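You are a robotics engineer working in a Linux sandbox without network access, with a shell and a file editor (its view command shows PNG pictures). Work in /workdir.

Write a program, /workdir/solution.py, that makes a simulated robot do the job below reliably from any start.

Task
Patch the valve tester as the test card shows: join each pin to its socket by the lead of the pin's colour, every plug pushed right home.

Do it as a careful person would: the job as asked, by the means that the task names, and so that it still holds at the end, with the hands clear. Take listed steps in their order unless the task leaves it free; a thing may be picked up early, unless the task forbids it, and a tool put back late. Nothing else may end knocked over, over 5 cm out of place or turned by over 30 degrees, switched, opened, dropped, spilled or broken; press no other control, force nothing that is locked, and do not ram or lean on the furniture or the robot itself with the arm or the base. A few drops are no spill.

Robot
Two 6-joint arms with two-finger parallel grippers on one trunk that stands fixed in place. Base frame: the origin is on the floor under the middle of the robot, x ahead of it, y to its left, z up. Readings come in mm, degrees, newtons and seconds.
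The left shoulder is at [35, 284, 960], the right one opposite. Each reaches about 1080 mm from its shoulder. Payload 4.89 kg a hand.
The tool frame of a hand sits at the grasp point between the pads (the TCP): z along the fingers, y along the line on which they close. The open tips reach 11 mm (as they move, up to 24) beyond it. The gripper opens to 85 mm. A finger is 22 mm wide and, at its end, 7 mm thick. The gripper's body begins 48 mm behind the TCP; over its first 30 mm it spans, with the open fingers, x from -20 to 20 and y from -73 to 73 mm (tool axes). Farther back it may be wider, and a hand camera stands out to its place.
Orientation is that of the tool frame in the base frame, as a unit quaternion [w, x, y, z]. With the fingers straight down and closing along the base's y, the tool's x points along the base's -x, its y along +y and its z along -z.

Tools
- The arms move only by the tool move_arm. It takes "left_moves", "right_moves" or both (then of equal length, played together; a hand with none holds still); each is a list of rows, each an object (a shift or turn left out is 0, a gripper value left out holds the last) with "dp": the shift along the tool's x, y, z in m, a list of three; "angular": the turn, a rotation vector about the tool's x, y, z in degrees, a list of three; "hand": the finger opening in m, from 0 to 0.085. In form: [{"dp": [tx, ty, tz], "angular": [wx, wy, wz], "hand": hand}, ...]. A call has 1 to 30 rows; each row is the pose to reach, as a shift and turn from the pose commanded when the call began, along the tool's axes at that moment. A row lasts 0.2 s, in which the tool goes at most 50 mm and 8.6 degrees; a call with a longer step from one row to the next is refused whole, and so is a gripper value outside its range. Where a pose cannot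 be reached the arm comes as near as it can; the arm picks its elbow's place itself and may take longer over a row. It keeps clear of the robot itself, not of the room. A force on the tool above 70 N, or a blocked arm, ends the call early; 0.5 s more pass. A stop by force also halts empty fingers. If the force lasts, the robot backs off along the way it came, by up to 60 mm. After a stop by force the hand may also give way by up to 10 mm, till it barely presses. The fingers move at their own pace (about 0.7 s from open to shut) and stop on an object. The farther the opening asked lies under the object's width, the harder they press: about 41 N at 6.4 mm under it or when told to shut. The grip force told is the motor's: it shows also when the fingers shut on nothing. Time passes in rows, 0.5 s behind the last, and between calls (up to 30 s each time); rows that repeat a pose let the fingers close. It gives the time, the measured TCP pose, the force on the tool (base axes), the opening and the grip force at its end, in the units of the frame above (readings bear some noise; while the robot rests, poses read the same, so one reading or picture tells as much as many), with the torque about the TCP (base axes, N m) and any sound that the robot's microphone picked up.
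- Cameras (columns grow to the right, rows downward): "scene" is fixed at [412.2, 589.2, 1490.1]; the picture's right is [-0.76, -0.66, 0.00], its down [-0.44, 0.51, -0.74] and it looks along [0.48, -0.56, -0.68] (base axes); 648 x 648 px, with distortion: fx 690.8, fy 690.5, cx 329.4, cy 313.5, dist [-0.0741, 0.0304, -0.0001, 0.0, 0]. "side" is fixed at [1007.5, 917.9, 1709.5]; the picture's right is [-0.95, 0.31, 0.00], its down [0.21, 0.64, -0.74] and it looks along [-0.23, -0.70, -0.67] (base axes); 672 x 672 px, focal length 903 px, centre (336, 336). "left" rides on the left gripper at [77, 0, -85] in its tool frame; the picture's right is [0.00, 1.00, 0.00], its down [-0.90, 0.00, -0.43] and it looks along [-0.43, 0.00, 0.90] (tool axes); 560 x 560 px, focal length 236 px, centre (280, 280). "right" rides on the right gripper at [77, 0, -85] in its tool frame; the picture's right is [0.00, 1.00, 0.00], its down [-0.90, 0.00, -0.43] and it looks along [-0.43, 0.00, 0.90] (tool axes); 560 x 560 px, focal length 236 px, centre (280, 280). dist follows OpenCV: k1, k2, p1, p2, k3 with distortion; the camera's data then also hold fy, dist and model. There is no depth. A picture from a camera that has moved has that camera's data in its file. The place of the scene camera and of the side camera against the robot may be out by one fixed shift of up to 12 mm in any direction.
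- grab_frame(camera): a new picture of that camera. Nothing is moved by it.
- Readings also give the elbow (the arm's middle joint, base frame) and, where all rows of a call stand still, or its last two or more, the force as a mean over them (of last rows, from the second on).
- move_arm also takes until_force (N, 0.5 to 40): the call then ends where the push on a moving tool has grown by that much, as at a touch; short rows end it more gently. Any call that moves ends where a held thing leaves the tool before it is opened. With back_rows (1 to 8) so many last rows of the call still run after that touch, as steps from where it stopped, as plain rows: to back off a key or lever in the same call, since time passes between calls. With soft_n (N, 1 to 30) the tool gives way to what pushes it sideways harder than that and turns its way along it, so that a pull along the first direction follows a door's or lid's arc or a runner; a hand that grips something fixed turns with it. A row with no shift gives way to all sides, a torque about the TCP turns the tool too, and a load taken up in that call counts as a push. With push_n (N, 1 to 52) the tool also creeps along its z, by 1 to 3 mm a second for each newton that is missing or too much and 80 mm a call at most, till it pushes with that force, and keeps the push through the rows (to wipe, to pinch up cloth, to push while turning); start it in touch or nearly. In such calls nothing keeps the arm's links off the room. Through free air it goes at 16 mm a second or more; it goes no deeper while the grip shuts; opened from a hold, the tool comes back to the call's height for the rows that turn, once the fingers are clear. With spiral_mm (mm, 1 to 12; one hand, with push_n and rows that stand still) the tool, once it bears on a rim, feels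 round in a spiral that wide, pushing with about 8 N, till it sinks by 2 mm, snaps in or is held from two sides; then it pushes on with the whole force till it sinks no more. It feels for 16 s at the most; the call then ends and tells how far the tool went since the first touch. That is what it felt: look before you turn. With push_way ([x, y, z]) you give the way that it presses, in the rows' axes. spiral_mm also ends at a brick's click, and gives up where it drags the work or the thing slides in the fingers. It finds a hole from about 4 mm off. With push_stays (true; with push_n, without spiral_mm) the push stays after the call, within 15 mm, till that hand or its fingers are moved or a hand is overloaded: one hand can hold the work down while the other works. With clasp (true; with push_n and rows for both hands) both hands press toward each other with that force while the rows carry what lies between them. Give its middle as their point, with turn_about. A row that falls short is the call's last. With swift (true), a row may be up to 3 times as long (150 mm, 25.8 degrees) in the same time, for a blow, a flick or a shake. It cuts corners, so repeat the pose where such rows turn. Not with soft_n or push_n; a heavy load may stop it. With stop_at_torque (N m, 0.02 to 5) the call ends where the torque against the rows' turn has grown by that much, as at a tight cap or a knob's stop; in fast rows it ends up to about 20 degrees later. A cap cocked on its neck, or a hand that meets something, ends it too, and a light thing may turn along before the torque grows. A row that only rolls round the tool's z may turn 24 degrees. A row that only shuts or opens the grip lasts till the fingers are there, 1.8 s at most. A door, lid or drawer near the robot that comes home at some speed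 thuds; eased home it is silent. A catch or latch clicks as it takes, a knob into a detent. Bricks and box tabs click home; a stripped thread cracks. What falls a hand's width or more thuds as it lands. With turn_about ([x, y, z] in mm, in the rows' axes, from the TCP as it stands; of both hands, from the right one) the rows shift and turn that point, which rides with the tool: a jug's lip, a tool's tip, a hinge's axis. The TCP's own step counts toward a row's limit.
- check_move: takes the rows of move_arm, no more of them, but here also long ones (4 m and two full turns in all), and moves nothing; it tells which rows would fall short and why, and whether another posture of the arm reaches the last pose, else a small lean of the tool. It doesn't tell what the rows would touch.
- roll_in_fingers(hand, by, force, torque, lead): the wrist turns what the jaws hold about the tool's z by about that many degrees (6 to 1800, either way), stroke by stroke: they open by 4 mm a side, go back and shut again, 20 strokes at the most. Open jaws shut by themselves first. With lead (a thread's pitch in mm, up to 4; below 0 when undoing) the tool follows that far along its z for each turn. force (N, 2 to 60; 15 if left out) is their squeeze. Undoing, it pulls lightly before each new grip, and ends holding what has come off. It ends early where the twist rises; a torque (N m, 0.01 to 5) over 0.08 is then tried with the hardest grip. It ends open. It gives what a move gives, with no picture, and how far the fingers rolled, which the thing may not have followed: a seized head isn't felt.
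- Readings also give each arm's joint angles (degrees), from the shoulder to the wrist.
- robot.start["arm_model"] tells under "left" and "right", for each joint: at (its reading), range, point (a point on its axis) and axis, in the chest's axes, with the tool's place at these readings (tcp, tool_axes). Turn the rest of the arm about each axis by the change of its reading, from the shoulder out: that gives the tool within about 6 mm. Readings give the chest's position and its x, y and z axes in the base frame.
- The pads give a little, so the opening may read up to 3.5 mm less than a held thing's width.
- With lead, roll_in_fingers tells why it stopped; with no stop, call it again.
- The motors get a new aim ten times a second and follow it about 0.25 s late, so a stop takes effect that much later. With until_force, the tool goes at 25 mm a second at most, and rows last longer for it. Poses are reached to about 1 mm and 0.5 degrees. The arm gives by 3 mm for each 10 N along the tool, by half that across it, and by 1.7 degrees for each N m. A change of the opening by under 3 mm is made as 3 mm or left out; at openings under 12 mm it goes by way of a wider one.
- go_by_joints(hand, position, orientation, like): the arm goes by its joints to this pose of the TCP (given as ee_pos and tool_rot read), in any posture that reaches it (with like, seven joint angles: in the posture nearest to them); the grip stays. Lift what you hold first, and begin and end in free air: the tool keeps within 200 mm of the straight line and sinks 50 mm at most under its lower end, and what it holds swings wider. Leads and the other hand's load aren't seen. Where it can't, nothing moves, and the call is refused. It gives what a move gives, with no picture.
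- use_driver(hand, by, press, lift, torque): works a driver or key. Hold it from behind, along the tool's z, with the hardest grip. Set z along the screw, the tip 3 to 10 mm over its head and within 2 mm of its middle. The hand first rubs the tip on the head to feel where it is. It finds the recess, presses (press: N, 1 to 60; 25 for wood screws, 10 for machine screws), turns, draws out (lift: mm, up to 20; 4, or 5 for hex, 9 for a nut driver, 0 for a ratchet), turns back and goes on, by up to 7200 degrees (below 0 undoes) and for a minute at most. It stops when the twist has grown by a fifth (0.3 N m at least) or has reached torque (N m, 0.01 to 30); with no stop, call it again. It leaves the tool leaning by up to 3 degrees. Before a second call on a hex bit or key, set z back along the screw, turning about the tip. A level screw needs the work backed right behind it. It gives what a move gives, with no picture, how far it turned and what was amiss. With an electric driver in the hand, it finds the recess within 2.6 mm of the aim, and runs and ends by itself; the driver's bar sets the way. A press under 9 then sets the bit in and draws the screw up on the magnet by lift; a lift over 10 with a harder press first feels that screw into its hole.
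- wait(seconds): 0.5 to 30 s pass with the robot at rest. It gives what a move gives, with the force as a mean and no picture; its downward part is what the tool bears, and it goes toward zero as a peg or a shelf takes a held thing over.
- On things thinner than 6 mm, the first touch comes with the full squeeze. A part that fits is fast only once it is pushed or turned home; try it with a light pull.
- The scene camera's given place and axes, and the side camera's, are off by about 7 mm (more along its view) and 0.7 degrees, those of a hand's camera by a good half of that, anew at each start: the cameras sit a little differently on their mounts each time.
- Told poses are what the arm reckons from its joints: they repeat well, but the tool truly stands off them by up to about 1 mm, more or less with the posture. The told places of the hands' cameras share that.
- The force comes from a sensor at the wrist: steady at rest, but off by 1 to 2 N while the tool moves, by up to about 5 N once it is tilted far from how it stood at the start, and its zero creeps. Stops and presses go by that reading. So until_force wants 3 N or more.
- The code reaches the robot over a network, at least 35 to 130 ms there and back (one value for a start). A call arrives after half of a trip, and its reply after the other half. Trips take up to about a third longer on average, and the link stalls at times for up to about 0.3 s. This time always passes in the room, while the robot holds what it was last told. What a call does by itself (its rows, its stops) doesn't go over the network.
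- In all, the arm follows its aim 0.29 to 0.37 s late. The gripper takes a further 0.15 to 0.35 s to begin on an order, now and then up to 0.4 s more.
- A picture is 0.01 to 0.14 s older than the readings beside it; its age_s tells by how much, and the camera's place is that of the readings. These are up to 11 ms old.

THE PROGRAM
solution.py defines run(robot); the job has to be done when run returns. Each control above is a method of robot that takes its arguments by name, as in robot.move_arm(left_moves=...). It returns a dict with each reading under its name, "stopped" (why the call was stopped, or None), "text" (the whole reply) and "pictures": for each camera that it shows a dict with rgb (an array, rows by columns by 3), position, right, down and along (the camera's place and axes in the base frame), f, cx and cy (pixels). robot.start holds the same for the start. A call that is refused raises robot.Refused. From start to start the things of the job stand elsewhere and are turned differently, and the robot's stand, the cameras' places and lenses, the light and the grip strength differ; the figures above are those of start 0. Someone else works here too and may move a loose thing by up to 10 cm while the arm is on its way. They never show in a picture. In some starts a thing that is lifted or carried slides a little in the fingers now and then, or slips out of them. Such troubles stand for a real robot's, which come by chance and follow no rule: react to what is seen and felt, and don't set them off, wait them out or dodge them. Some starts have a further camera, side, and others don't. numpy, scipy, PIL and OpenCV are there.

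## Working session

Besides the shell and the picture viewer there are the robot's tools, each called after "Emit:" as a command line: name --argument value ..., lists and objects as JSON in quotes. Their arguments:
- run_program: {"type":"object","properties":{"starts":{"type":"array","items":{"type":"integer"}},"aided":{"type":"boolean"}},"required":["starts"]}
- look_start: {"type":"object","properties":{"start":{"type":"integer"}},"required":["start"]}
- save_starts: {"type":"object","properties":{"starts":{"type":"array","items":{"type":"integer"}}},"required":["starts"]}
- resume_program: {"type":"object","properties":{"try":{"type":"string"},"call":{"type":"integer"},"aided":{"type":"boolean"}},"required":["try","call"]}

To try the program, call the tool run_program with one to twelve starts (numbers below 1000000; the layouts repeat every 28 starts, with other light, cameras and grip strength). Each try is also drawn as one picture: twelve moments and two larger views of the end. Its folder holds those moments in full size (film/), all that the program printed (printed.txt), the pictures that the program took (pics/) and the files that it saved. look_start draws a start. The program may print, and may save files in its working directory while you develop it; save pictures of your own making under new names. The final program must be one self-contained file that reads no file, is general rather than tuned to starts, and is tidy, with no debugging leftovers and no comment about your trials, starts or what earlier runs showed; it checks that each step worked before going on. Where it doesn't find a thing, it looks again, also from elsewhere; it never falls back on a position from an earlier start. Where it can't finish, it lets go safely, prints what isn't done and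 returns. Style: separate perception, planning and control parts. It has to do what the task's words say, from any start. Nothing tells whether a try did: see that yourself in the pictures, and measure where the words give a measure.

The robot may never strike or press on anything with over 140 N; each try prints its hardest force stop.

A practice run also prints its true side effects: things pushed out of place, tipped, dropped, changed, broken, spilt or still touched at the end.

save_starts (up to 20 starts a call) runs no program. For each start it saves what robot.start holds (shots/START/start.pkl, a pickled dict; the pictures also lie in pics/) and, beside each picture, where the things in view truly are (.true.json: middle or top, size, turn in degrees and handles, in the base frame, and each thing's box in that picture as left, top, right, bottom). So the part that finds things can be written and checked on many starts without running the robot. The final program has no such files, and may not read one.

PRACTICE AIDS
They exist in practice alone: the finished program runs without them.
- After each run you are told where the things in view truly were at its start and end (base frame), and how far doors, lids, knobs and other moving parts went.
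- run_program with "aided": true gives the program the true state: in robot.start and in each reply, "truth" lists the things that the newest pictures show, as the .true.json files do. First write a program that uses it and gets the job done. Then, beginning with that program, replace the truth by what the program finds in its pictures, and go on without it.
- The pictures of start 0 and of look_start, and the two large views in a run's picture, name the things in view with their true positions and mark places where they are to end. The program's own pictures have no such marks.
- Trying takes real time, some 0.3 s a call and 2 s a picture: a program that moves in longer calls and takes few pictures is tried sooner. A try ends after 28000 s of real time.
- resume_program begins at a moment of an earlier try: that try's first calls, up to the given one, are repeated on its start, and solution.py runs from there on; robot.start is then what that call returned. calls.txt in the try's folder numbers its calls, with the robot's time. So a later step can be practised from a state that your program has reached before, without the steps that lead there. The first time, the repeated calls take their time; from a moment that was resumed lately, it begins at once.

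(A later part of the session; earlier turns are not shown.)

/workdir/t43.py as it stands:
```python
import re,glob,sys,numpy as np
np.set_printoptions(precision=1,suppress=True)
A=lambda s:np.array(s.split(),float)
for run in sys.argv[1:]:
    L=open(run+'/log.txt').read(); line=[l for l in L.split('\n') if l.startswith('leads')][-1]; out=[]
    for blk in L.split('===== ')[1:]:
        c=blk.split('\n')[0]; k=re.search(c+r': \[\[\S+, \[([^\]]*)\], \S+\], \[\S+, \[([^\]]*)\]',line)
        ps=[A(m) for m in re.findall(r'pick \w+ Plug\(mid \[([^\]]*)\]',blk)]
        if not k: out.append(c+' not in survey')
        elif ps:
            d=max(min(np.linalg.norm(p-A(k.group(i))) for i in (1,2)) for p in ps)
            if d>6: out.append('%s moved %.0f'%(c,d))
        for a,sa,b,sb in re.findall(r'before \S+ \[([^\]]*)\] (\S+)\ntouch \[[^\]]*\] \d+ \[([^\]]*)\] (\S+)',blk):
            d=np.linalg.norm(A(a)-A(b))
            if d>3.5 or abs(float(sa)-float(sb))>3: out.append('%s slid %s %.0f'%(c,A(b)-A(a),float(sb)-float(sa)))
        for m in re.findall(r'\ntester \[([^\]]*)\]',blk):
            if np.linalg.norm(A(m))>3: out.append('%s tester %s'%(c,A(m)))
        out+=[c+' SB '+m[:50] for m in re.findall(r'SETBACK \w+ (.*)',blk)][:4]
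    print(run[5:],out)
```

```bash
cd /workdir; python t43.py runs/017_* | cut -c1-300; awk '/===== red/{c++} c==1' runs/017_start66/log.txt | grep -v "snap" | head -48 | cut -c1-200; ls runs/017_start66 | grep red | head -24 | tr '\n' ' '
```

```text
017_start111 []
017_start56 ['grey moved 207', 'grey SB the lead is not where it was']
017_start58 []
017_start59 []
017_start61 []
017_start63 []
017_start65 ['yellow SB there is no free way for the arms', 'orange slid [ 2.  -0.5 -3. ] 3']
017_start66 ['red moved 26', 'red SB the fingers missed the plug', 'red SB the fingers missed the plug', 'red SB the fingers missed the plug', 'red SB the fingers missed the plug', 'red moved 26', 'red SB the fingers missed the plug', 'red SB the fingers missed the plug', 'red SB the fingers missed 
017_start68 []
017_start75 ['yellow moved 9']
017_start77 ['green moved 58']
017_start83 []
===== red
pick red Plug(mid [ 798.1 -407.3  746. ] ax [-0.16  0.99  0.  ]) [[19.7  3.2  0. ], -80.83] 0.00
   [363] aim_at_plug t=824.5 real=1356 n=30  R [ 798.4 -411.2  824.6] e=1.9/0.4 F=[0.6 0.7 0.6] o=26.0  
pick red Plug(mid [ 815.  -425.9  746. ] ax [-0.7   0.71 -0.  ]) [[14.3 14.   0. ], -45.52] 0.00
   [365] aim_at_plug t=827.0 real=1359 n=7  R [ 817.9 -429.   826.5] e=0.4/0.3 F=[0.1 0.8 0.5] o=26.0  
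pick red Plug(mid [ 815.6 -425.3  746. ] ax [-0.72  0.69  0.  ]) [[16.9 27.2  0. ], -31.87] 0.20
   [367] aim_at_plug t=829.3 real=1362 n=4  R [ 820.3 -428.4  826.9] e=0.6/0.4 F=[ 1.8  1.1 -0.1] o=26.0  
pick red Plug(mid [ 815.6 -425.9  746. ] ax [-0.71  0.7   0.  ]) [[17.2 27.   0. ], -32.51] 0.16
   [369] lower t=831.2 real=1364 n=3  R [ 820.3 -428.5  782.4] e=0.5/0.4 F=[1.4 1.5 0.5] o=26.0  
   [370] lower t=832.8 real=1366 n=7 {'until_force': 4} R [ 820.  -428.7  777.6] e=11.3/0.4 F=[1.3 0.5 1.6] o=26.0 STOP stopped in row 5 (right hand): the force on the tool changed by as much as was a
   [372] pick_up t=834.1 real=1368 n=1  R [ 820.  -428.6  777.6] e=0.1/0.0 F=[1.7 0.8 0.8] o=31.9  
SETBACK red the fingers missed the plug
   [377] leave t=837.2 real=1371 n=1 {'until_force': 14.0} R [ 820.6 -429.4  791. ] e=0.5/0.4 F=[ 1.8  0.6 -1.1] o=31.9  
   [378] leave t=839.2 real=1372 n=2 {'until_force': 14.0} R [ 820.7 -429.   826.8] e=0.5/0.3 F=[ 1.8  0.8 -0.4] o=31.9  
pick red Plug(mid [ 815.6 -425.9  746. ] ax [-0.71  0.7   0.  ]) [[17.2 27.   0. ], -32.51] 0.30
   [379] aim_at_plug t=840.8 real=1373 n=1  R [ 820.6 -428.9  825.8] e=0.6/0.4 F=[2.1 0.6 0. ] o=26.0  
pick red Plug(mid [ 815.1 -426.4  746. ] ax [-0.72  0.69  0.  ]) [[16.8 27.2  0. ], -31.76] 0.17
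   [381] lower t=842.7 real=1375 n=3  R [ 820.  -429.3  782.7] e=0.4/0.2 F=[1.6 0.8 0.3] o=26.0  
   [382] lower t=844.2 real=1377 n=7 {'until_force': 4} R [ 819.8 -429.5  777.4] e=11.1/0.2 F=[1.4 0.5 1.7] o=26.0 STOP stopped in row 5 (right hand): the force on the tool changed by as much as was a
   [384] pick_up t=845.6 real=1379 n=1  R [ 819.8 -429.5  777.4] e=0.0/0.1 F=[1.6 1.3 0.6] o=31.9  
SETBACK red the fingers missed the plug
   [389] leave t=848.6 real=1382 n=1 {'until_force': 14.0} R [ 820.1 -429.7  791.6] e=0.4/0.4 F=[2.  0.9 0. ] o=31.9  
   [390] leave t=850.6 real=1383 n=2 {'until_force': 14.0} R [ 820.2 -429.3  825.9] e=0.5/0.5 F=[ 2.3  1.1 -0.7] o=31.9  
pick red Plug(mid [ 815.1 -426.4  746. ] ax [-0.72  0.69  0.  ]) [[16.8 27.2  0. ], -31.76] 0.29
   [391] aim_at_plug t=852.2 real=1384 n=1  R [ 819.6 -429.3  826.8] e=0.6/0.4 F=[ 1.7  1.3 -0.8] o=26.0  
pick red Plug(mid [ 814.7 -426.3  746. ] ax [-0.72  0.69 -0.  ]) [[16.8 27.2  0. ], -31.65] 0.15
   [393] lower t=854.1 real=1386 n=3  R [ 819.5 -429.   782. ] e=0.5/0.3 F=[1.7 1.3 0.2] o=26.0  
   [394] lower t=855.5 real=1388 n=6 {'until_force': 4} R [ 819.6 -429.2  777.2] e=10.9/0.3 F=[1.7 1.1 1.6] o=25.5 STOP stopped in row 4 (right hand): the force on the tool changed by as much as was a
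   [396] pick_up t=856.9 real=1390 n=1  R [ 819.6 -429.2  777.3] e=0.1/0.0 F=[2.1 1.2 0.5] o=31.6  
SETBACK red the fingers missed the plug
   [401] leave t=859.9 real=1393 n=1 {'until_force': 14.0} R [ 820.  -430.   791.1] e=0.8/0.5 F=[1.1 1.3 0.1] o=31.6  
   [402] leave t=862.0 real=1395 n=2 {'until_force': 14.0} R [ 819.7 -429.1  826.2] e=0.3/0.3 F=[ 1.3  0.7 -0.7] o=31.6  
pick red Plug(mid [ 814.7 -426.3  746. ] ax [-0.72  0.69 -0.  ]) [[16.8 27.2  0. ], -31.65] 0.28
   [403] aim_at_plug t=863.5 real=1395 n=1  R [ 819.8 -429.   826.4] e=0.4/0.5 F=[1.9 0.7 0. ] o=25.5  
pick red Plug(mid [ 815.2 -427.1  746. ] ax [-0.73  0.69  0.  ]) [[16.7 27.3  0. ], -31.41] 0.14
   [405] lower t=865.4 real=1398 n=3  R [ 819.7 -430.2  782.8] e=0.6/0.3 F=[2.3 0.3 0.8] o=25.5  
   [406] lower t=867.1 real=1399 n=7 {'until_force': 4} R [ 820.1 -429.7  777. ] e=10.7/0.3 F=[1.6 0.7 1.8] o=25.5 STOP stopped in row 5 (right hand): the force on the tool changed by as much as was a
   [408] pick_up t=868.4 real=1401 n=1  R [ 820.1 -429.7  777. ] e=0.0/0.0 F=[2.  0.9 0.6] o=31.6  
SETBACK red the fingers missed the plug
   [413] leave t=871.5 real=1405 n=1 {'until_force': 14.0} R [ 820.3 -430.4  791.7] e=0.5/0.2 F=[ 2.3  1.  -0.1] o=31.6  
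   [414] leave t=873.5 real=1407 n=2 {'until_force': 14.0} R [ 820.3 -430.1  825.6] e=0.8/0.3 F=[ 1.2  0.7 -0.4] o=31.6  
pick red Plug(mid [ 815.2 -427.1  746. ] ax [-0.73  0.69  0.  ]) [[16.7 27.3  0. ], -31.41] 0.28
   [415] aim_at_plug t=875.1 real=1408 n=1  R [ 820.2 -430.   827.1] e=0.8/0.5 F=[ 1.   1.2 -0.5] o=25.5  
pick red Plug(mid [ 815.2 -427.3  746. ] ax [-0.73  0.69  0.  ]) [[16.6 27.3  0. ], -31.35] 0.13
   [417] lower t=877.0 real=1410 n=3  R [ 820.2 -429.9  782.2] e=0.5/0.5 F=[1.6 1.4 0.7] o=25.5  
   [418] lower t=878.6 real=1412 n=6 {'until_force': 4} R [ 820.2 -430.1  777.1] e=10.8/0.4 F=[1.5 0.3 1.5] o=25.5 STOP stopped in row 5 (right hand): the force on the tool changed by as much as was a
   [420] pick_up t=879.7 real=1414 n=1  R [ 820.7 -430.9  777.2] e=0.9/0.5 F=[1.6 0.6 0.2] o=31.6  
SETBACK red the fingers missed the plug
s102_right_aim_at_plug_red.pkl s103_right_aim_at_plug_red.pkl s104_right_aim_at_plug_red.pkl s105_right_pick_up_red.pkl s106_left_patch_red.pkl s107_right_patch_red.pkl s108_scene_patch_red.jpg s109_right_aim_at_plug_red.pkl s110_right_pick_up_red.pkl s111_left_patch_red.pkl s112_right_patch_red.pkl s113_scene_patch_red.jpg s114_right_aim_at_plug_red.pkl s115_right_pick_up_red.pkl s116_left_patch_red.pkl s117_right_patch_red.pkl s118_scene_patch_red.jpg s119_right_aim_at_plug_red.pkl s120_right_pick_up_red.pkl s121_left_patch_red.pkl s122_right_patch_red.pkl s123_scene_patch_red.jpg s124_right_aim_at_plug_red.pkl s125_right_pick_up_red.pkl 
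```

```bash
cd /workdir; ls; wc -l src/*; cat src/80_job.py
```

```text
base.py
build.sh
cam.py
crop.py
dev.py
dev_hooks.py
dry.py
e1.py
e2.py
e3.py
e4.py
e5.py
e6.py
e7.py
e8.py
ed.py
mont.py
o1.txt
o2.txt
old
p1.py
p2.py
p3.py
pics
runs
shots
show.py
solution.py
src
src_old13
st.py
start0
t1.py
t10.py
t11.py
t12.py
t13.py
t14.py
t15.py
t16.py
t17.py
t18.py
t19.py
t2.py
t20.py
t21.py
t22.py
t23.py
t24.py
t25.py
t26.py
t27.py
t28.py
t29.py
t3.py
t30.py
t31.py
t32.py
t33.py
t34.py
t35.py
t36.py
t37.py
t38.py
t39.py
t4.py
t40.py
t41.py
t42.py
t43.py
t5.py
t6.py
t7.py
t8.py
t9.py
testers.pkl
v
   225 src/00_head.py
    69 src/10_camera.py
   131 src/20_panel.py
   345 src/30_plugs.py
   147 src/35_room.py
    74 src/50_kin.py
   482 src/55_plan.py
   112 src/70_control.py
    73 src/75_hands.py
   557 src/80_job.py
  2215 total
# ========================================================================= the job

class Skill:
    """One part of the job, done with the hands."""

    def __init__(self, hands):
        self.hands, self.arms, self.plan, self.grips = hands, hands.arms, hands.plan, hands.grips


class Surveying(Skill):
    """Finds the tester, puts the cameras right, reads the card and looks over the bench."""

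    def find_tester(self):
        self.plan.tester = self.plan.card = None
        for hand, y, spread in (("left", -40, 10), ("right", -160, 40), ("left", 160, 40)):
            for view in self.hands.views_from(hand, [Pose(np.array([740.0, y, 980.0]), FINGERS_DOWN)]):
                tester, score = search_tester(view, 781 + np.arange(-spread, spread + 1, 10))
                if score > 0.5:
                    self.plan.tester, self.plan.wall = tester, tester.origin[1] - 550
                    return view
        raise Setback("the tester is not in sight")

    def measure_tester(self):
        """Fit the tester's place, the cameras' mounts and their colours; give the views of the panel."""
        views = [self.find_tester()]
        middle = self.plan.tester.origin + self.plan.tester.uphill * 25
        for hand, side in SIDE.items():
            views += self.hands.views_from(hand, [looking(middle, *place) for place in (
                (200, 5, 180, 0), (200, 22, 180, 0), (190, 35, 180 - 40 * side, -45 * side),
                (190, 30, 180 + 30 * side, 40 * side), (170, 50, 180, 0))])
        tester, mounts, counts, miss = calibrate(views, self.plan.tester, self.arms.mounts)
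        note("calibrated", tester.origin, tester.yaw, mounts, counts, miss)
        if miss > 1.0 or min(counts.values()) < 30:
            raise Setback("the views of the tester do not agree")
        self.plan.tester, self.arms.mounts = tester, mounts
        for hand in HANDS:
            self.arms.palettes[hand] = Palette([view for view in views if view.hand == hand], tester)
        dump("survey", (tester.origin, tester.yaw, self.arms.mounts, {h: p.__dict__ for h, p in self.arms.palettes.items()}))
        return views

    def read_targets(self, panel):
        """The column of each colour's socket; while in doubt, look at the card and the labels again."""
        tester, views = self.plan.tester, []
        for ahead, aside, rise, doubt in ((-10, 70, 240, 0.05), (20, 10, 280, 0.04), (-40, 130, 210, 0.01)):
            for hand in HANDS[::-1]:
                views += self.hands.views_from(hand, [
                    Pose(tester.origin + (ahead, aside * SIDE[hand], rise), leaning(70, -EX))])
            card, fit = find_card(views, tester) if views else (None, 0.0)
            note("card", card and card.origin, fit)
            if fit > 0.7:
                self.plan.card = card
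                targets = read_card(views, card, panel, tester, doubt)
                if targets:
                    return targets
            for hand in HANDS:
                panel += self.hands.views_from(hand, [looking(tester.socket(1.4, column), 165, 15, 180, 0)
                                                      for column in (1, 4, 7)])
        raise Setback("the test card cannot be read")

    def look_over_bench(self):
        """Find the bench's ends, and give views of the leads on it."""
        tester, views = self.plan.tester, []
        for hand, side in SIDE.items():
            views += self.hands.views_from(hand, [Pose(tester.origin + (ahead, 270 * side, 110), leaning(lean, -EX))
                                                  for ahead, lean in ((-60, 5), (70, 20))])
        self.plan.front, self.plan.wall = bench_ends(views, tester)
        note("room", self.plan.card.origin, 0, self.plan.front, self.plan.wall)
        return views


class Lifting(Skill):
    """Finds a lying lead and lifts it by one plug."""

    def __init__(self, hands):
        super().__init__(hands)
        self.leads, self.levels, self.overviews, self.trace = {}, dict(USUAL_LEVELS), [], None

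    def take_stock(self, views):
        """Note the leads that the views show; give the pairs (lower, upper) that lie across each other."""
        finds = lying_leads(views, self.plan.tester)
        self.leads = {colour: [find.plug for find in pair] for colour, pair in finds.items()}
        self.levels.update({colour: np.mean([find.level for find in pair]) for colour, pair in finds.items()})
        self.overviews = views
        note("leads", {c: [(round(f.fit, 2), f.plug.middle, round(f.level, 2)) for f in p] for c, p in finds.items()})
        return {pair for view in views for pair in covered_leads(view, self.leads, self.plan.tester.bench)}

    def plugs_in_view(self, view, colour, middle, reach):
        finds, twin = lying_plugs(view, colour, self.plan.tester, middle, reach), TWINS.get(colour)
        if twin and twin not in self.plan.patched:
            finds = [find for find in finds
                     if abs(find.level - self.levels[colour]) < abs(find.level - self.levels[twin])]
        return [find.plug for find in finds[:2]]

    def search(self, colour):
        """Look over the bench for a lead that is not where it was."""
        for hand, pose in self.plan.search_poses(self.plan.station() if self.trace is None else self.trace):
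            for view in self.hands.views_from(hand, [pose]):
                self.leads[colour] = self.plugs_in_view(view, colour, view.tool.p, 300)
                if self.leads[colour]:
                    self.overviews.append(view)
                    return
        raise Setback("the lead is not in sight")

    def aim_at_plug(self, colour):
        """Bring a hand over a plug of a lying lead: (hand, plug, pose, approach, view)."""
        hands, here, bench = HANDS, None, self.plan.tester.bench
        plugs = self.leads.pop(colour)
        self.trace = plugs[0].middle
        view = min(self.overviews[::-1], key=lambda view: np.linalg.norm(view.position - self.trace))
        for attempt in range(4):
            def clutter(pose):
                moved = gap(here, pose)[1] / 40 + gap(here, pose)[0] / 100 if attempt else 0
                return 25 * clutter_under(view, pose, bench) + moved

            hand, plug, pose, approach = self.plan.pick(hands, plugs, clutter)
            note("pick", colour, plug, tilt_and_roll(pose.R), clutter_under(view, pose, bench))
            if attempt == 3 or attempt and np.all(np.less(gap(here, approach), (50, 15))):
                self.leads[colour] = plugs
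                return hand, plug, pose, approach, view
            self.hands.rest(OTHER[hand])
            view = self.hands.view_from(hand, approach, openings={hand: OPEN_TO_PICK})
            hands, here = [hand], view.tool
            plugs = self.plugs_in_view(view, colour, plug.middle, 150) or still_lying(view, colour, plugs)
            if not plugs:
                raise Setback("the lead is not where it was")

    def lower(self, hand, pose):
        """Bring the fingertips down to the bench. False if they land on something thick."""
        above = shifted(pose, UP * 16)
        self.hands.go({hand: above}, pace=25)
        self.hands.settle(hand, above)
        self.arms.move({hand: pose}, pace=4, until_force=4)
        return self.arms.pose(hand).p[2] < pose.p[2] + 4.5

    def make_room(self, hand, plug, pose, view):
        """Part a plug from what lies close beside it, by opening the fingers between their leads."""
        spot = plug.at(PLUG_END + 14) + crowded_side(view, plug) * 8.7
        rake = shifted(pose, across(spot - pose.p - pose.R[:, 2] * FINGER_TIP, UP))
        if self.plan.margin({hand: rake}, {hand: 40.0}) > LEAST_MARGIN:
            self.hands.go({hand: shifted(pose, UP * 16)}, pace=15)
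            self.arms.grip(hand, SHUT)
            self.lower(hand, rake)
            self.arms.grip(hand, 40.0)
            peek(self, hand)

    def pick_up(self, colour):
        """Grip one plug of a lying lead and lift it."""
        if not self.leads.get(colour):
            self.search(colour)
        hand, plug, pose, approach, view = self.aim_at_plug(colour)
        self.hands.trail = [{hand: approach}, {hand: shifted(pose, UP * 25)}]
        if not (self.lower(hand, pose) and 9.5 < self.arms.grip(hand, SHUT) < 18):
            peek(self, hand)
            self.arms.grip(hand, max(OPEN_TO_PICK, self.arms.opening(hand) + 6))
            if clutter_under(view, pose, self.plan.tester.bench) > 0.1:
                self.make_room(hand, plug, pose, view)
            raise Setback("the fingers missed the plug")
        self.hands.note_grip(hand, plug)
        self.hands.badly_held.add(hand)
        del self.leads[colour]
        self.hands.leave()


class Passing(Skill):
    """Passes a lead from hand to hand, so that each gets a plug in a grip fit for the panel."""

    def __init__(self, hands):
        super().__init__(hands)
        self.misses = 0

    def present(self, hand):
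        """Let the lead in this hand hang at the station."""
        grip = self.grips[hand]
        if np.linalg.norm(hanging_place(self.hands.held(hand)) - self.plan.station()) > 10:
            self.hands.rest(OTHER[hand])
            widths = {each: self.arms.opening(each) for each in HANDS}
            self.hands.creep(*self.plan.lifting(self.arms.poses(), hand, grip, widths))
            self.hands.travel({hand: self.plan.holding(hand, grip)}, hanging=(hand, grip), pace=30)

    def watch_hanging(self, hand, colour):
        """Find the plug that hangs from the other hand, once it has stopped swinging."""
        middle, wanted = hanging_place(self.hands.held(OTHER[hand])), GOOD_FIT
        pairs = list(self.plan.watching(hand, middle, self.arms.pose(OTHER[hand])))
        for first, second in (2 * pairs)[:3]:
            self.hands.travel({hand: first}, openings={hand: OPEN_TO_TAKE})
            self.arms.wait(4)
            views = [self.arms.look(hand), self.hands.view_from(hand, second)]
            plug, fit = hanging_plug(views, colour, middle, (70, 70, 55))
            note("hanging", plug, fit, "expected", middle, "held", self.hands.held(OTHER[hand]))
            if fit > wanted:
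                return plug, views
            middle, wanted = plug.middle if fit > FAINT_FIT else middle, FAINT_FIT
        raise Setback("no plug hangs from the hand")

    def take_hanging(self, hand, colour):
        """Take the plug that hangs from the other hand; after a miss, from another side."""
        self.present(OTHER[hand])
        holder = self.arms.pose(OTHER[hand])
        veer, slant = ((0, 0), (20, 5), (-20, 5))[self.misses % 3]
        grip = slanted_grip(BEST_GRIP.slant + slant)
        self.misses += 1
        plug, views = self.watch_hanging(hand, colour)
        self.hands.go({hand: backed(self.plan.taking(hand, plug, grip, holder, veer), 50)}, pace=25)
        plug, fit = fit_plug(views + [self.arms.look(hand)], colour, plug, (2, 2, 2), (4, 4))
        note("refit", plug, fit)
        if fit < FAINT_FIT:
            raise Setback("the hanging plug does not keep still")
        pose = self.plan.taking(hand, plug, grip, holder, veer)
        self.hands.go({hand: pose}, pace=15)
        self.hands.settle(hand, pose)
        width = self.arms.grip(hand, SHUT)
        self.hands.note_grip(hand, plug)
        grip, fit = held_plug([self.arms.look(hand)], self.grips[hand])
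        note("TAKEN", width, grip.in_base(self.arms.pose(hand)), grip.slant, grip.tip - self.grips[hand].tip, fit)
        if not (10.5 < width < 13.5 and is_fit_to_plug(grip)):
            self.release(hand)
            raise Setback("the hanging plug was not caught well")
        self.grips[hand], self.misses = grip, 0

    def let_hang(self, hand):
        """Lower this hand's plug under the other hand and let it go."""
        self.hands.swing(self.plan.letting_hang(hand, self.grips))
        self.release(hand)

    def release(self, hand):
        """Open the fingers and draw them back from a hanging plug."""
        self.grips.pop(hand)
        self.arms.grip(hand, OPEN_TO_TAKE)
        self.hands.go({hand: backed(self.arms.pose(hand), 60)}, pace=20)


class Plugging(Skill):
    """Brings held plugs to their sockets and pushes them home."""

    def __init__(self, hands):
        super().__init__(hands)
        self.seated = {colour: [] for colour in PIN_ROW}

    def check_tester(self, hand, mark):
        """Look whether the tester still stands where it did; if not, find it anew and start over."""
        view, before = self.arms.look(hand), self.plan.tester
        tester, count = follow_tester(view, before, mark, 4.0)
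        note("tester", tester.origin - before.origin, tester.yaw - before.yaw, count)
        if count < 3:
            found, _ = search_tester(view, [before.origin[2]])
            if found:
                found, count = follow_tester(view, found, mark, 5.0)
                tester = found if count >= 4 else tester
            note("searched", found and found.origin - before.origin, count)
        if np.linalg.norm(tester.socket(*mark) - before.socket(*mark)) > 4:
            self.plan.tester = Tester([*tester.origin[:2], before.origin[2]], tester.yaw)
            raise Setback("the tester has moved")

    def reject_grip(self, hand, reason):
        self.hands.badly_held.add(hand)
        raise Setback(reason)

    def depth(self, hand, tester):
        """How deep the held pin is in the panel."""
        return -float(tester.height(self.hands.held(hand).tip))

    def sink(self, hand, tester, depth, force):
        """Lower the held pin until it is this deep in the panel or meets this force; tell its depth."""
        self.arms.feel(hand, -tester.normal * (depth - self.depth(hand, tester)), force)
        if self.arms.is_blocked() or not self.arms.holds(hand):
            raise Setback("the arm is blocked, or the plug has left the fingers")
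        return self.depth(hand, tester)

    def feel_panel(self, hand, mark, azimuth):
        """Stand the held pin on the panel beside its socket, to see just where both of them are."""
        hover = self.arms.look(hand)
        tester, count = follow_tester(hover, self.plan.tester, mark, 4.0)
        note("hover", tester.origin - self.plan.tester.origin, count)
        pose = plugging(tester, self.grips[hand], mark, azimuth, 10)
        self.hands.creep({hand: shifted(pose, pose.R[:, 1] * 5.5)})
        if self.sink(hand, tester, 12, 6) < -5:
            self.sink(hand, tester, 12, 12)
        touch = self.arms.look(hand)
        tester, count = follow_tester(touch, tester, mark, 3.0)
        note("before", self.depth(hand, tester), self.grips[hand].tip, self.grips[hand].slant)
        self.grips[hand], fit = held_plug([hover, touch], self.grips[hand], tester)
        note("touch", tester.origin - self.plan.tester.origin, count, self.grips[hand].tip, self.grips[hand].slant, fit)
        touch.name and dump(touch.name[:4] + "_touch", (tester.origin, tester.yaw, tuple(self.grips[hand]), mark))
        if not is_fit_to_plug(self.grips[hand]):
            self.reject_grip(hand, "the plug has shifted in the fingers")
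        if self.plan.plugging_margin(hand, self.grips[hand], mark, azimuth) < LEAST_MARGIN:
            raise Setback("the arm cannot push the plug home from this side")
        return tester

    def find_hole(self, hand, tester, mark, azimuth):
        """Dab with the held pin on its socket's middle and round it, until it goes in."""
        aim = plugging(tester, self.grips[hand], mark, azimuth, 2.5)
        ways = np.array([unit(across(aim.R[:, 0], tester.normal)), aim.R[:, 1]])
        for offset in DABS:
            lifted = shifted(self.arms.pose(hand), tester.normal * (2.5 + self.depth(hand, tester)))
            self.hands.go({hand: lifted}, {hand: shifted(aim, offset @ ways)}, pace=6)
            depths = [0.0, self.sink(hand, tester, 9, 7)]
            while depths[-2] + 0.5 < depths[-1] < 4:
                depths.append(self.sink(hand, tester, 9, 9))
            note("DAB", offset, depths[1:], ways @ (self.hands.held(hand).tip - tester.socket(*mark)))
            if depths[-1] >= 4:
                return
        self.reject_grip(hand, "the pin does not find its hole")

    def regrip(self, hand, tester, mark):
        """Loosen the fingers, so that the hole sets its plug straight, and grip it again."""
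        plug = Plug(tester.socket(*mark) - tester.normal * self.depth(hand, tester), -tester.normal)
        self.arms.grip(hand, 16.0)
        self.arms.grip(hand, SHUT)
        self.hands.note_grip(hand, plug)

    def push_home(self, hand, tester, mark):
        """Push a plug whose pin is in its hole, harder and harder, until it snaps home."""
        for force in (24, 32, 40):
            depth = self.sink(hand, tester, PIN_END + 22, force)
            note("PUSH", force, depth, self.arms.heard("snap"))
            if self.arms.heard("snap"):
                return
            if depth > 5.5:
                self.regrip(hand, tester, mark)
        if depth > 11:
            self.arms.press(hand, self.grips[hand].axis, 52)
        if not self.arms.heard("snap"):
            self.reject_grip(hand, "the plug does not go home")

    def draw_back(self, hand):
        """Open the fingers and draw them out of the wiring."""
        self.grips.pop(hand, None)
        self.hands.trail = []
        self.arms.grip(hand, OPEN_AT_PANEL)
        back = {hand: backed(self.arms.pose(hand), 140)}
        self.arms.move(back, until_force=Hands.RESISTANCE)
        if self.arms.reading["stopped"]:
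            self.shed(hand, [*self.plan.sheddings(hand, self.arms.pose(hand)), [back]])

    def shed(self, hand, ways):
        """Try way after way, with a growing pull, to get rid of a lead that hangs on the fingers."""
        for force, way in product((7, 14, 22), ways):
            note("SHED"); peek(self, hand)
            self.arms.move(*way, until_force=force)
            if not self.arms.reading["stopped"]:
                return
        raise Caught("a lead hangs on the %s hand's fingers" % hand)

    def plug_in(self, hand, colour, mark, azimuth):
        """Push the held plug home from a little above its socket, and let it go."""
        above = self.arms.pose(hand)
        try:
            tester = self.feel_panel(hand, mark, azimuth)
            self.find_hole(hand, tester, mark, azimuth)
            self.push_home(hand, tester, mark)
        except Setback:
            peek(self, hand)
            pose, normal = self.arms.pose(hand), self.plan.tester.normal
            self.arms.move({hand: shifted(pose, normal * ((above.p - pose.p) @ normal))}, pace=5)
            raise
        peek(self, hand)
        self.seated[colour].append(mark)
        self.draw_back(hand)

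    def plug_first(self, colour, marks):
        """Bring both plugs to the panel and plug one into the upper row."""
        hand, (cost, azimuth), (other_cost, *_) = way = self.plan.sharing(self.grips, marks)
        note("ways", way)
        if max(cost, other_cost) >= NO_WAY:
            self.reject_grip(hand if cost >= NO_WAY else OTHER[hand], "the plug cannot reach its socket as held")
        high, *stages = self.plan.entering(hand, self.grips[hand], marks[0], azimuth)
        self.hands.swing(high)
        self.check_tester(OTHER[hand], marks[0])
        self.hands.enter(stages)
        self.plug_in(hand, colour, marks[0], azimuth)

    def plug_second(self, colour, pin):
        """Plug the end that is still held into its pin, or into one on the way there."""
        (hand, grip), = self.grips.items()
        self.hands.rest(OTHER[hand])
        cost, azimuth, mark = self.plan.pin_way(hand, grip, pin)
        note("way", cost, azimuth, mark)
        if cost >= NO_WAY:
            self.reject_grip(hand, "the plug cannot reach its pin as held")
        before, *stages = self.plan.entering(hand, grip, mark, azimuth)
        self.hands.creep(before)
        self.check_tester(hand, mark)
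        self.hands.enter(stages)
        self.plug_in(hand, colour, mark, azimuth)

    def reach_seated(self, hand, mark, azimuth):
        """Bring the open fingers round a plug that stands in the panel; give the tester as seen there."""
        home = plugging(self.plan.tester, BEST_GRIP, mark, azimuth, -PIN_END)
        outward = self.plan.tester.uphill * (25 if mark[0] else -25)
        self.hands.travel({hand: shifted(backed(home, 140), outward)}, openings={hand: OPEN_AT_PANEL})
        self.check_tester(hand, mark)
        self.hands.enter([{hand: shifted(backed(home, 50), outward)}, {hand: backed(home, 50)}])
        tester, _ = follow_tester(self.arms.look(hand), self.plan.tester, mark, 4.0)
        self.hands.enter([{hand: plugging(tester, BEST_GRIP, mark, azimuth, -PIN_END)}])
        return tester

    def pull_out(self, colour, pin):
        """Take a lead's last plug out again: to move it on to its pin, or as its free end is lost."""
        mark, onward = self.seated[colour][-1], [pin] * (len(self.seated[colour]) == 2)
        costs = {hand: sum(self.plan.plugging_way(hand, BEST_GRIP, each)[0] for each in [mark] + onward)
                 for hand in HANDS if hand not in self.grips}
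        hand = min(costs, key=costs.get)
        if costs[hand] >= NO_WAY:
            raise Setback("the seated plug cannot be reached")
        _, azimuth = self.plan.plugging_way(hand, BEST_GRIP, mark)
        *ways_out, low = self.plan.entering(hand, BEST_GRIP, mark, azimuth)
        if self.grips:
            self.hands.creep({OTHER[hand]: low[OTHER[hand]]})
        else:
            self.hands.rest(OTHER[hand])
        tester = self.reach_seated(hand, mark, azimuth)
        gripped = 10.5 < self.arms.grip(hand, SHUT) < 13.5
        if gripped:
            self.hands.note_grip(hand, Plug(tester.socket(*mark) - tester.normal * PIN_END, -tester.normal))
            self.arms.feel(hand, tester.normal * (PIN_END + LOW), 25)
            self.arms.pops -= self.arms.heard("pop")
        if not gripped or self.depth(hand, tester) > 0:
            self.draw_back(hand)
            raise Setback("the plug does not come out")
        peek(self, hand)
        self.seated[colour].remove(mark)
        self.hands.trail = [{each: stage[each] for each in self.grips} for stage in ways_out]
        self.hands.leave()

    def put_down(self):
        """Lower whatever the hands hold until it nearly lies, let go and draw back."""
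        if self.grips:
            self.arms.move(self.plan.lowering(self.arms.poses(), self.grips), until_force=4)
        for hand in list(self.grips):
            self.draw_back(hand)

    def inspect(self):
        """Look whether the seated plugs still cover their holes, and forget those that do not.

        A plug pops when it comes out, so after a pop less plain a sight will do.
        """
        tester, views, pops = self.plan.tester, [], self.arms.pops
        middle = tester.origin + tester.uphill * 25 + tester.normal * 30
        for hand, side in SIDE.items():
            views += self.hands.views_from(hand, [looking(middle, 270, 20, 180, 0),
                                                  looking(middle, 270, 35, 180 - 35 * side, -30 * side)])
        holes = sorted((hole_brightness(views, colour, tester, mark), colour, mark)
                       for colour, marks in self.seated.items() for mark in marks)
        note("holes", pops, holes)
        for level, colour, mark in holes[:max(pops, 1)]:
            if level < (0.4 if pops else 0.2):
                print("%s lead: a plug has come out" % colour)
                self.seated[colour].remove(mark)
        self.arms.pops = 0


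class Job:
    """Surveys the bench, patches lead after lead, and checks the panel at the end."""

    SURVEYS, ROUNDS, SETBACKS_A_LEAD, SETBACKS_IN_ALL = 3, 3, 10, 50

    def __init__(self, robot):
        self.arms, self.plan = Arms(robot), Planner(robot.start)
        self.hands = Hands(self.arms, self.plan)
        self.surveying, self.lifting = Surveying(self.hands), Lifting(self.hands)
        self.passing, self.plugging = Passing(self.hands), Plugging(self.hands)
        self.grips, self.seated = self.hands.grips, self.plugging.seated
        self.marks, self.setbacks = {}, 0

    def survey(self):
        """Find out where everything is and what the card asks; give the order of the leads."""
        for _ in range(self.SURVEYS):
            try:
                targets = self.surveying.read_targets(self.surveying.measure_tester())
                waits = self.lifting.take_stock(self.surveying.look_over_bench())
                break
            except Setback as setback:
                note("SETBACK survey", setback)
                print("survey: %s" % setback)
        else:
            raise Setback("the bench could not be surveyed")
        self.marks = {colour: ((1, targets[colour]), (0, column)) for column, colour in enumerate(PIN_ROW)}
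        for colour in PIN_ROW[0], PIN_ROW[-1]:
            waits |= self.plan.waiting_for(colour, self.marks[colour])
        note("order", patching_order(targets, waits), waits)
        return patching_order(targets, waits)

    def step(self, colour):
        """Do the next thing for a lead, by what the hands hold and what is plugged in."""
        badly_held = [hand for hand in self.grips if hand in self.hands.badly_held]
        if self.seated[colour] and self.grips and not badly_held:
            self.plugging.plug_second(colour, self.marks[colour][1])
        elif self.seated[colour]:
            self.plugging.pull_out(colour, self.marks[colour][1])
        elif not self.grips:
            self.lifting.pick_up(colour)
        elif len(self.grips) == 1:
            self.passing.take_hanging(OTHER[next(iter(self.grips))], colour)
        elif badly_held:
            self.passing.let_hang(badly_held[0])
        else:
            self.plugging.plug_first(colour, self.marks[colour])

    def recover(self):
        """Take stock of what the hands still hold, and bring them back into free air."""
        self.arms.wait(1)
        for hand in [hand for hand in self.grips if not self.arms.holds(hand)]:
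            self.lifting.trace = self.hands.held(hand).middle
            del self.grips[hand]
        self.hands.leave()

    def patch(self, colour):
        """Patch one lead, going on from wherever a setback leaves it; after too many, put it down."""
        self.plan.patched.pop(colour, None)
        limit = min(self.setbacks + self.SETBACKS_A_LEAD, self.SETBACKS_IN_ALL)
        while self.undone([colour]):
            if self.setbacks >= limit:
                return self.plugging.put_down()
            try:
                self.step(colour)
            except Setback as setback:
                note("SETBACK", colour, setback)
                print("%s lead: %s" % (colour, setback))
                peek(self, "left", "right", "scene")
                self.setbacks += 1
                self.recover()
        self.plan.patched[colour] = self.marks[colour]

    def undone(self, colours):
        return [colour for colour in colours if tuple(self.seated[colour]) != self.marks.get(colour)]

    def work(self):
        order = self.survey()
        for _ in range(self.ROUNDS):
            for colour in self.undone(order):
                self.patch(colour)
            self.plugging.inspect()
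            if not self.undone(order):
                return

    def withdraw(self):
        """Let go of whatever is still held, and take both hands away."""
        self.plugging.put_down()
        for hand in HANDS:
            self.hands.rest(hand)


def run(robot):
    job = Job(robot)
    for part in (job.work, job.withdraw):
        try:
            part()
        except Setback as setback:
            print("Stopped: %s." % setback)
        except Caught as caught:
            print("Stopped, since a harder pull would drag the tester: %s." % caught)
            break
    undone = job.undone(PIN_ROW)
    print("Not patched: %s." % ", ".join(undone) if undone else "All nine leads are patched.")
```

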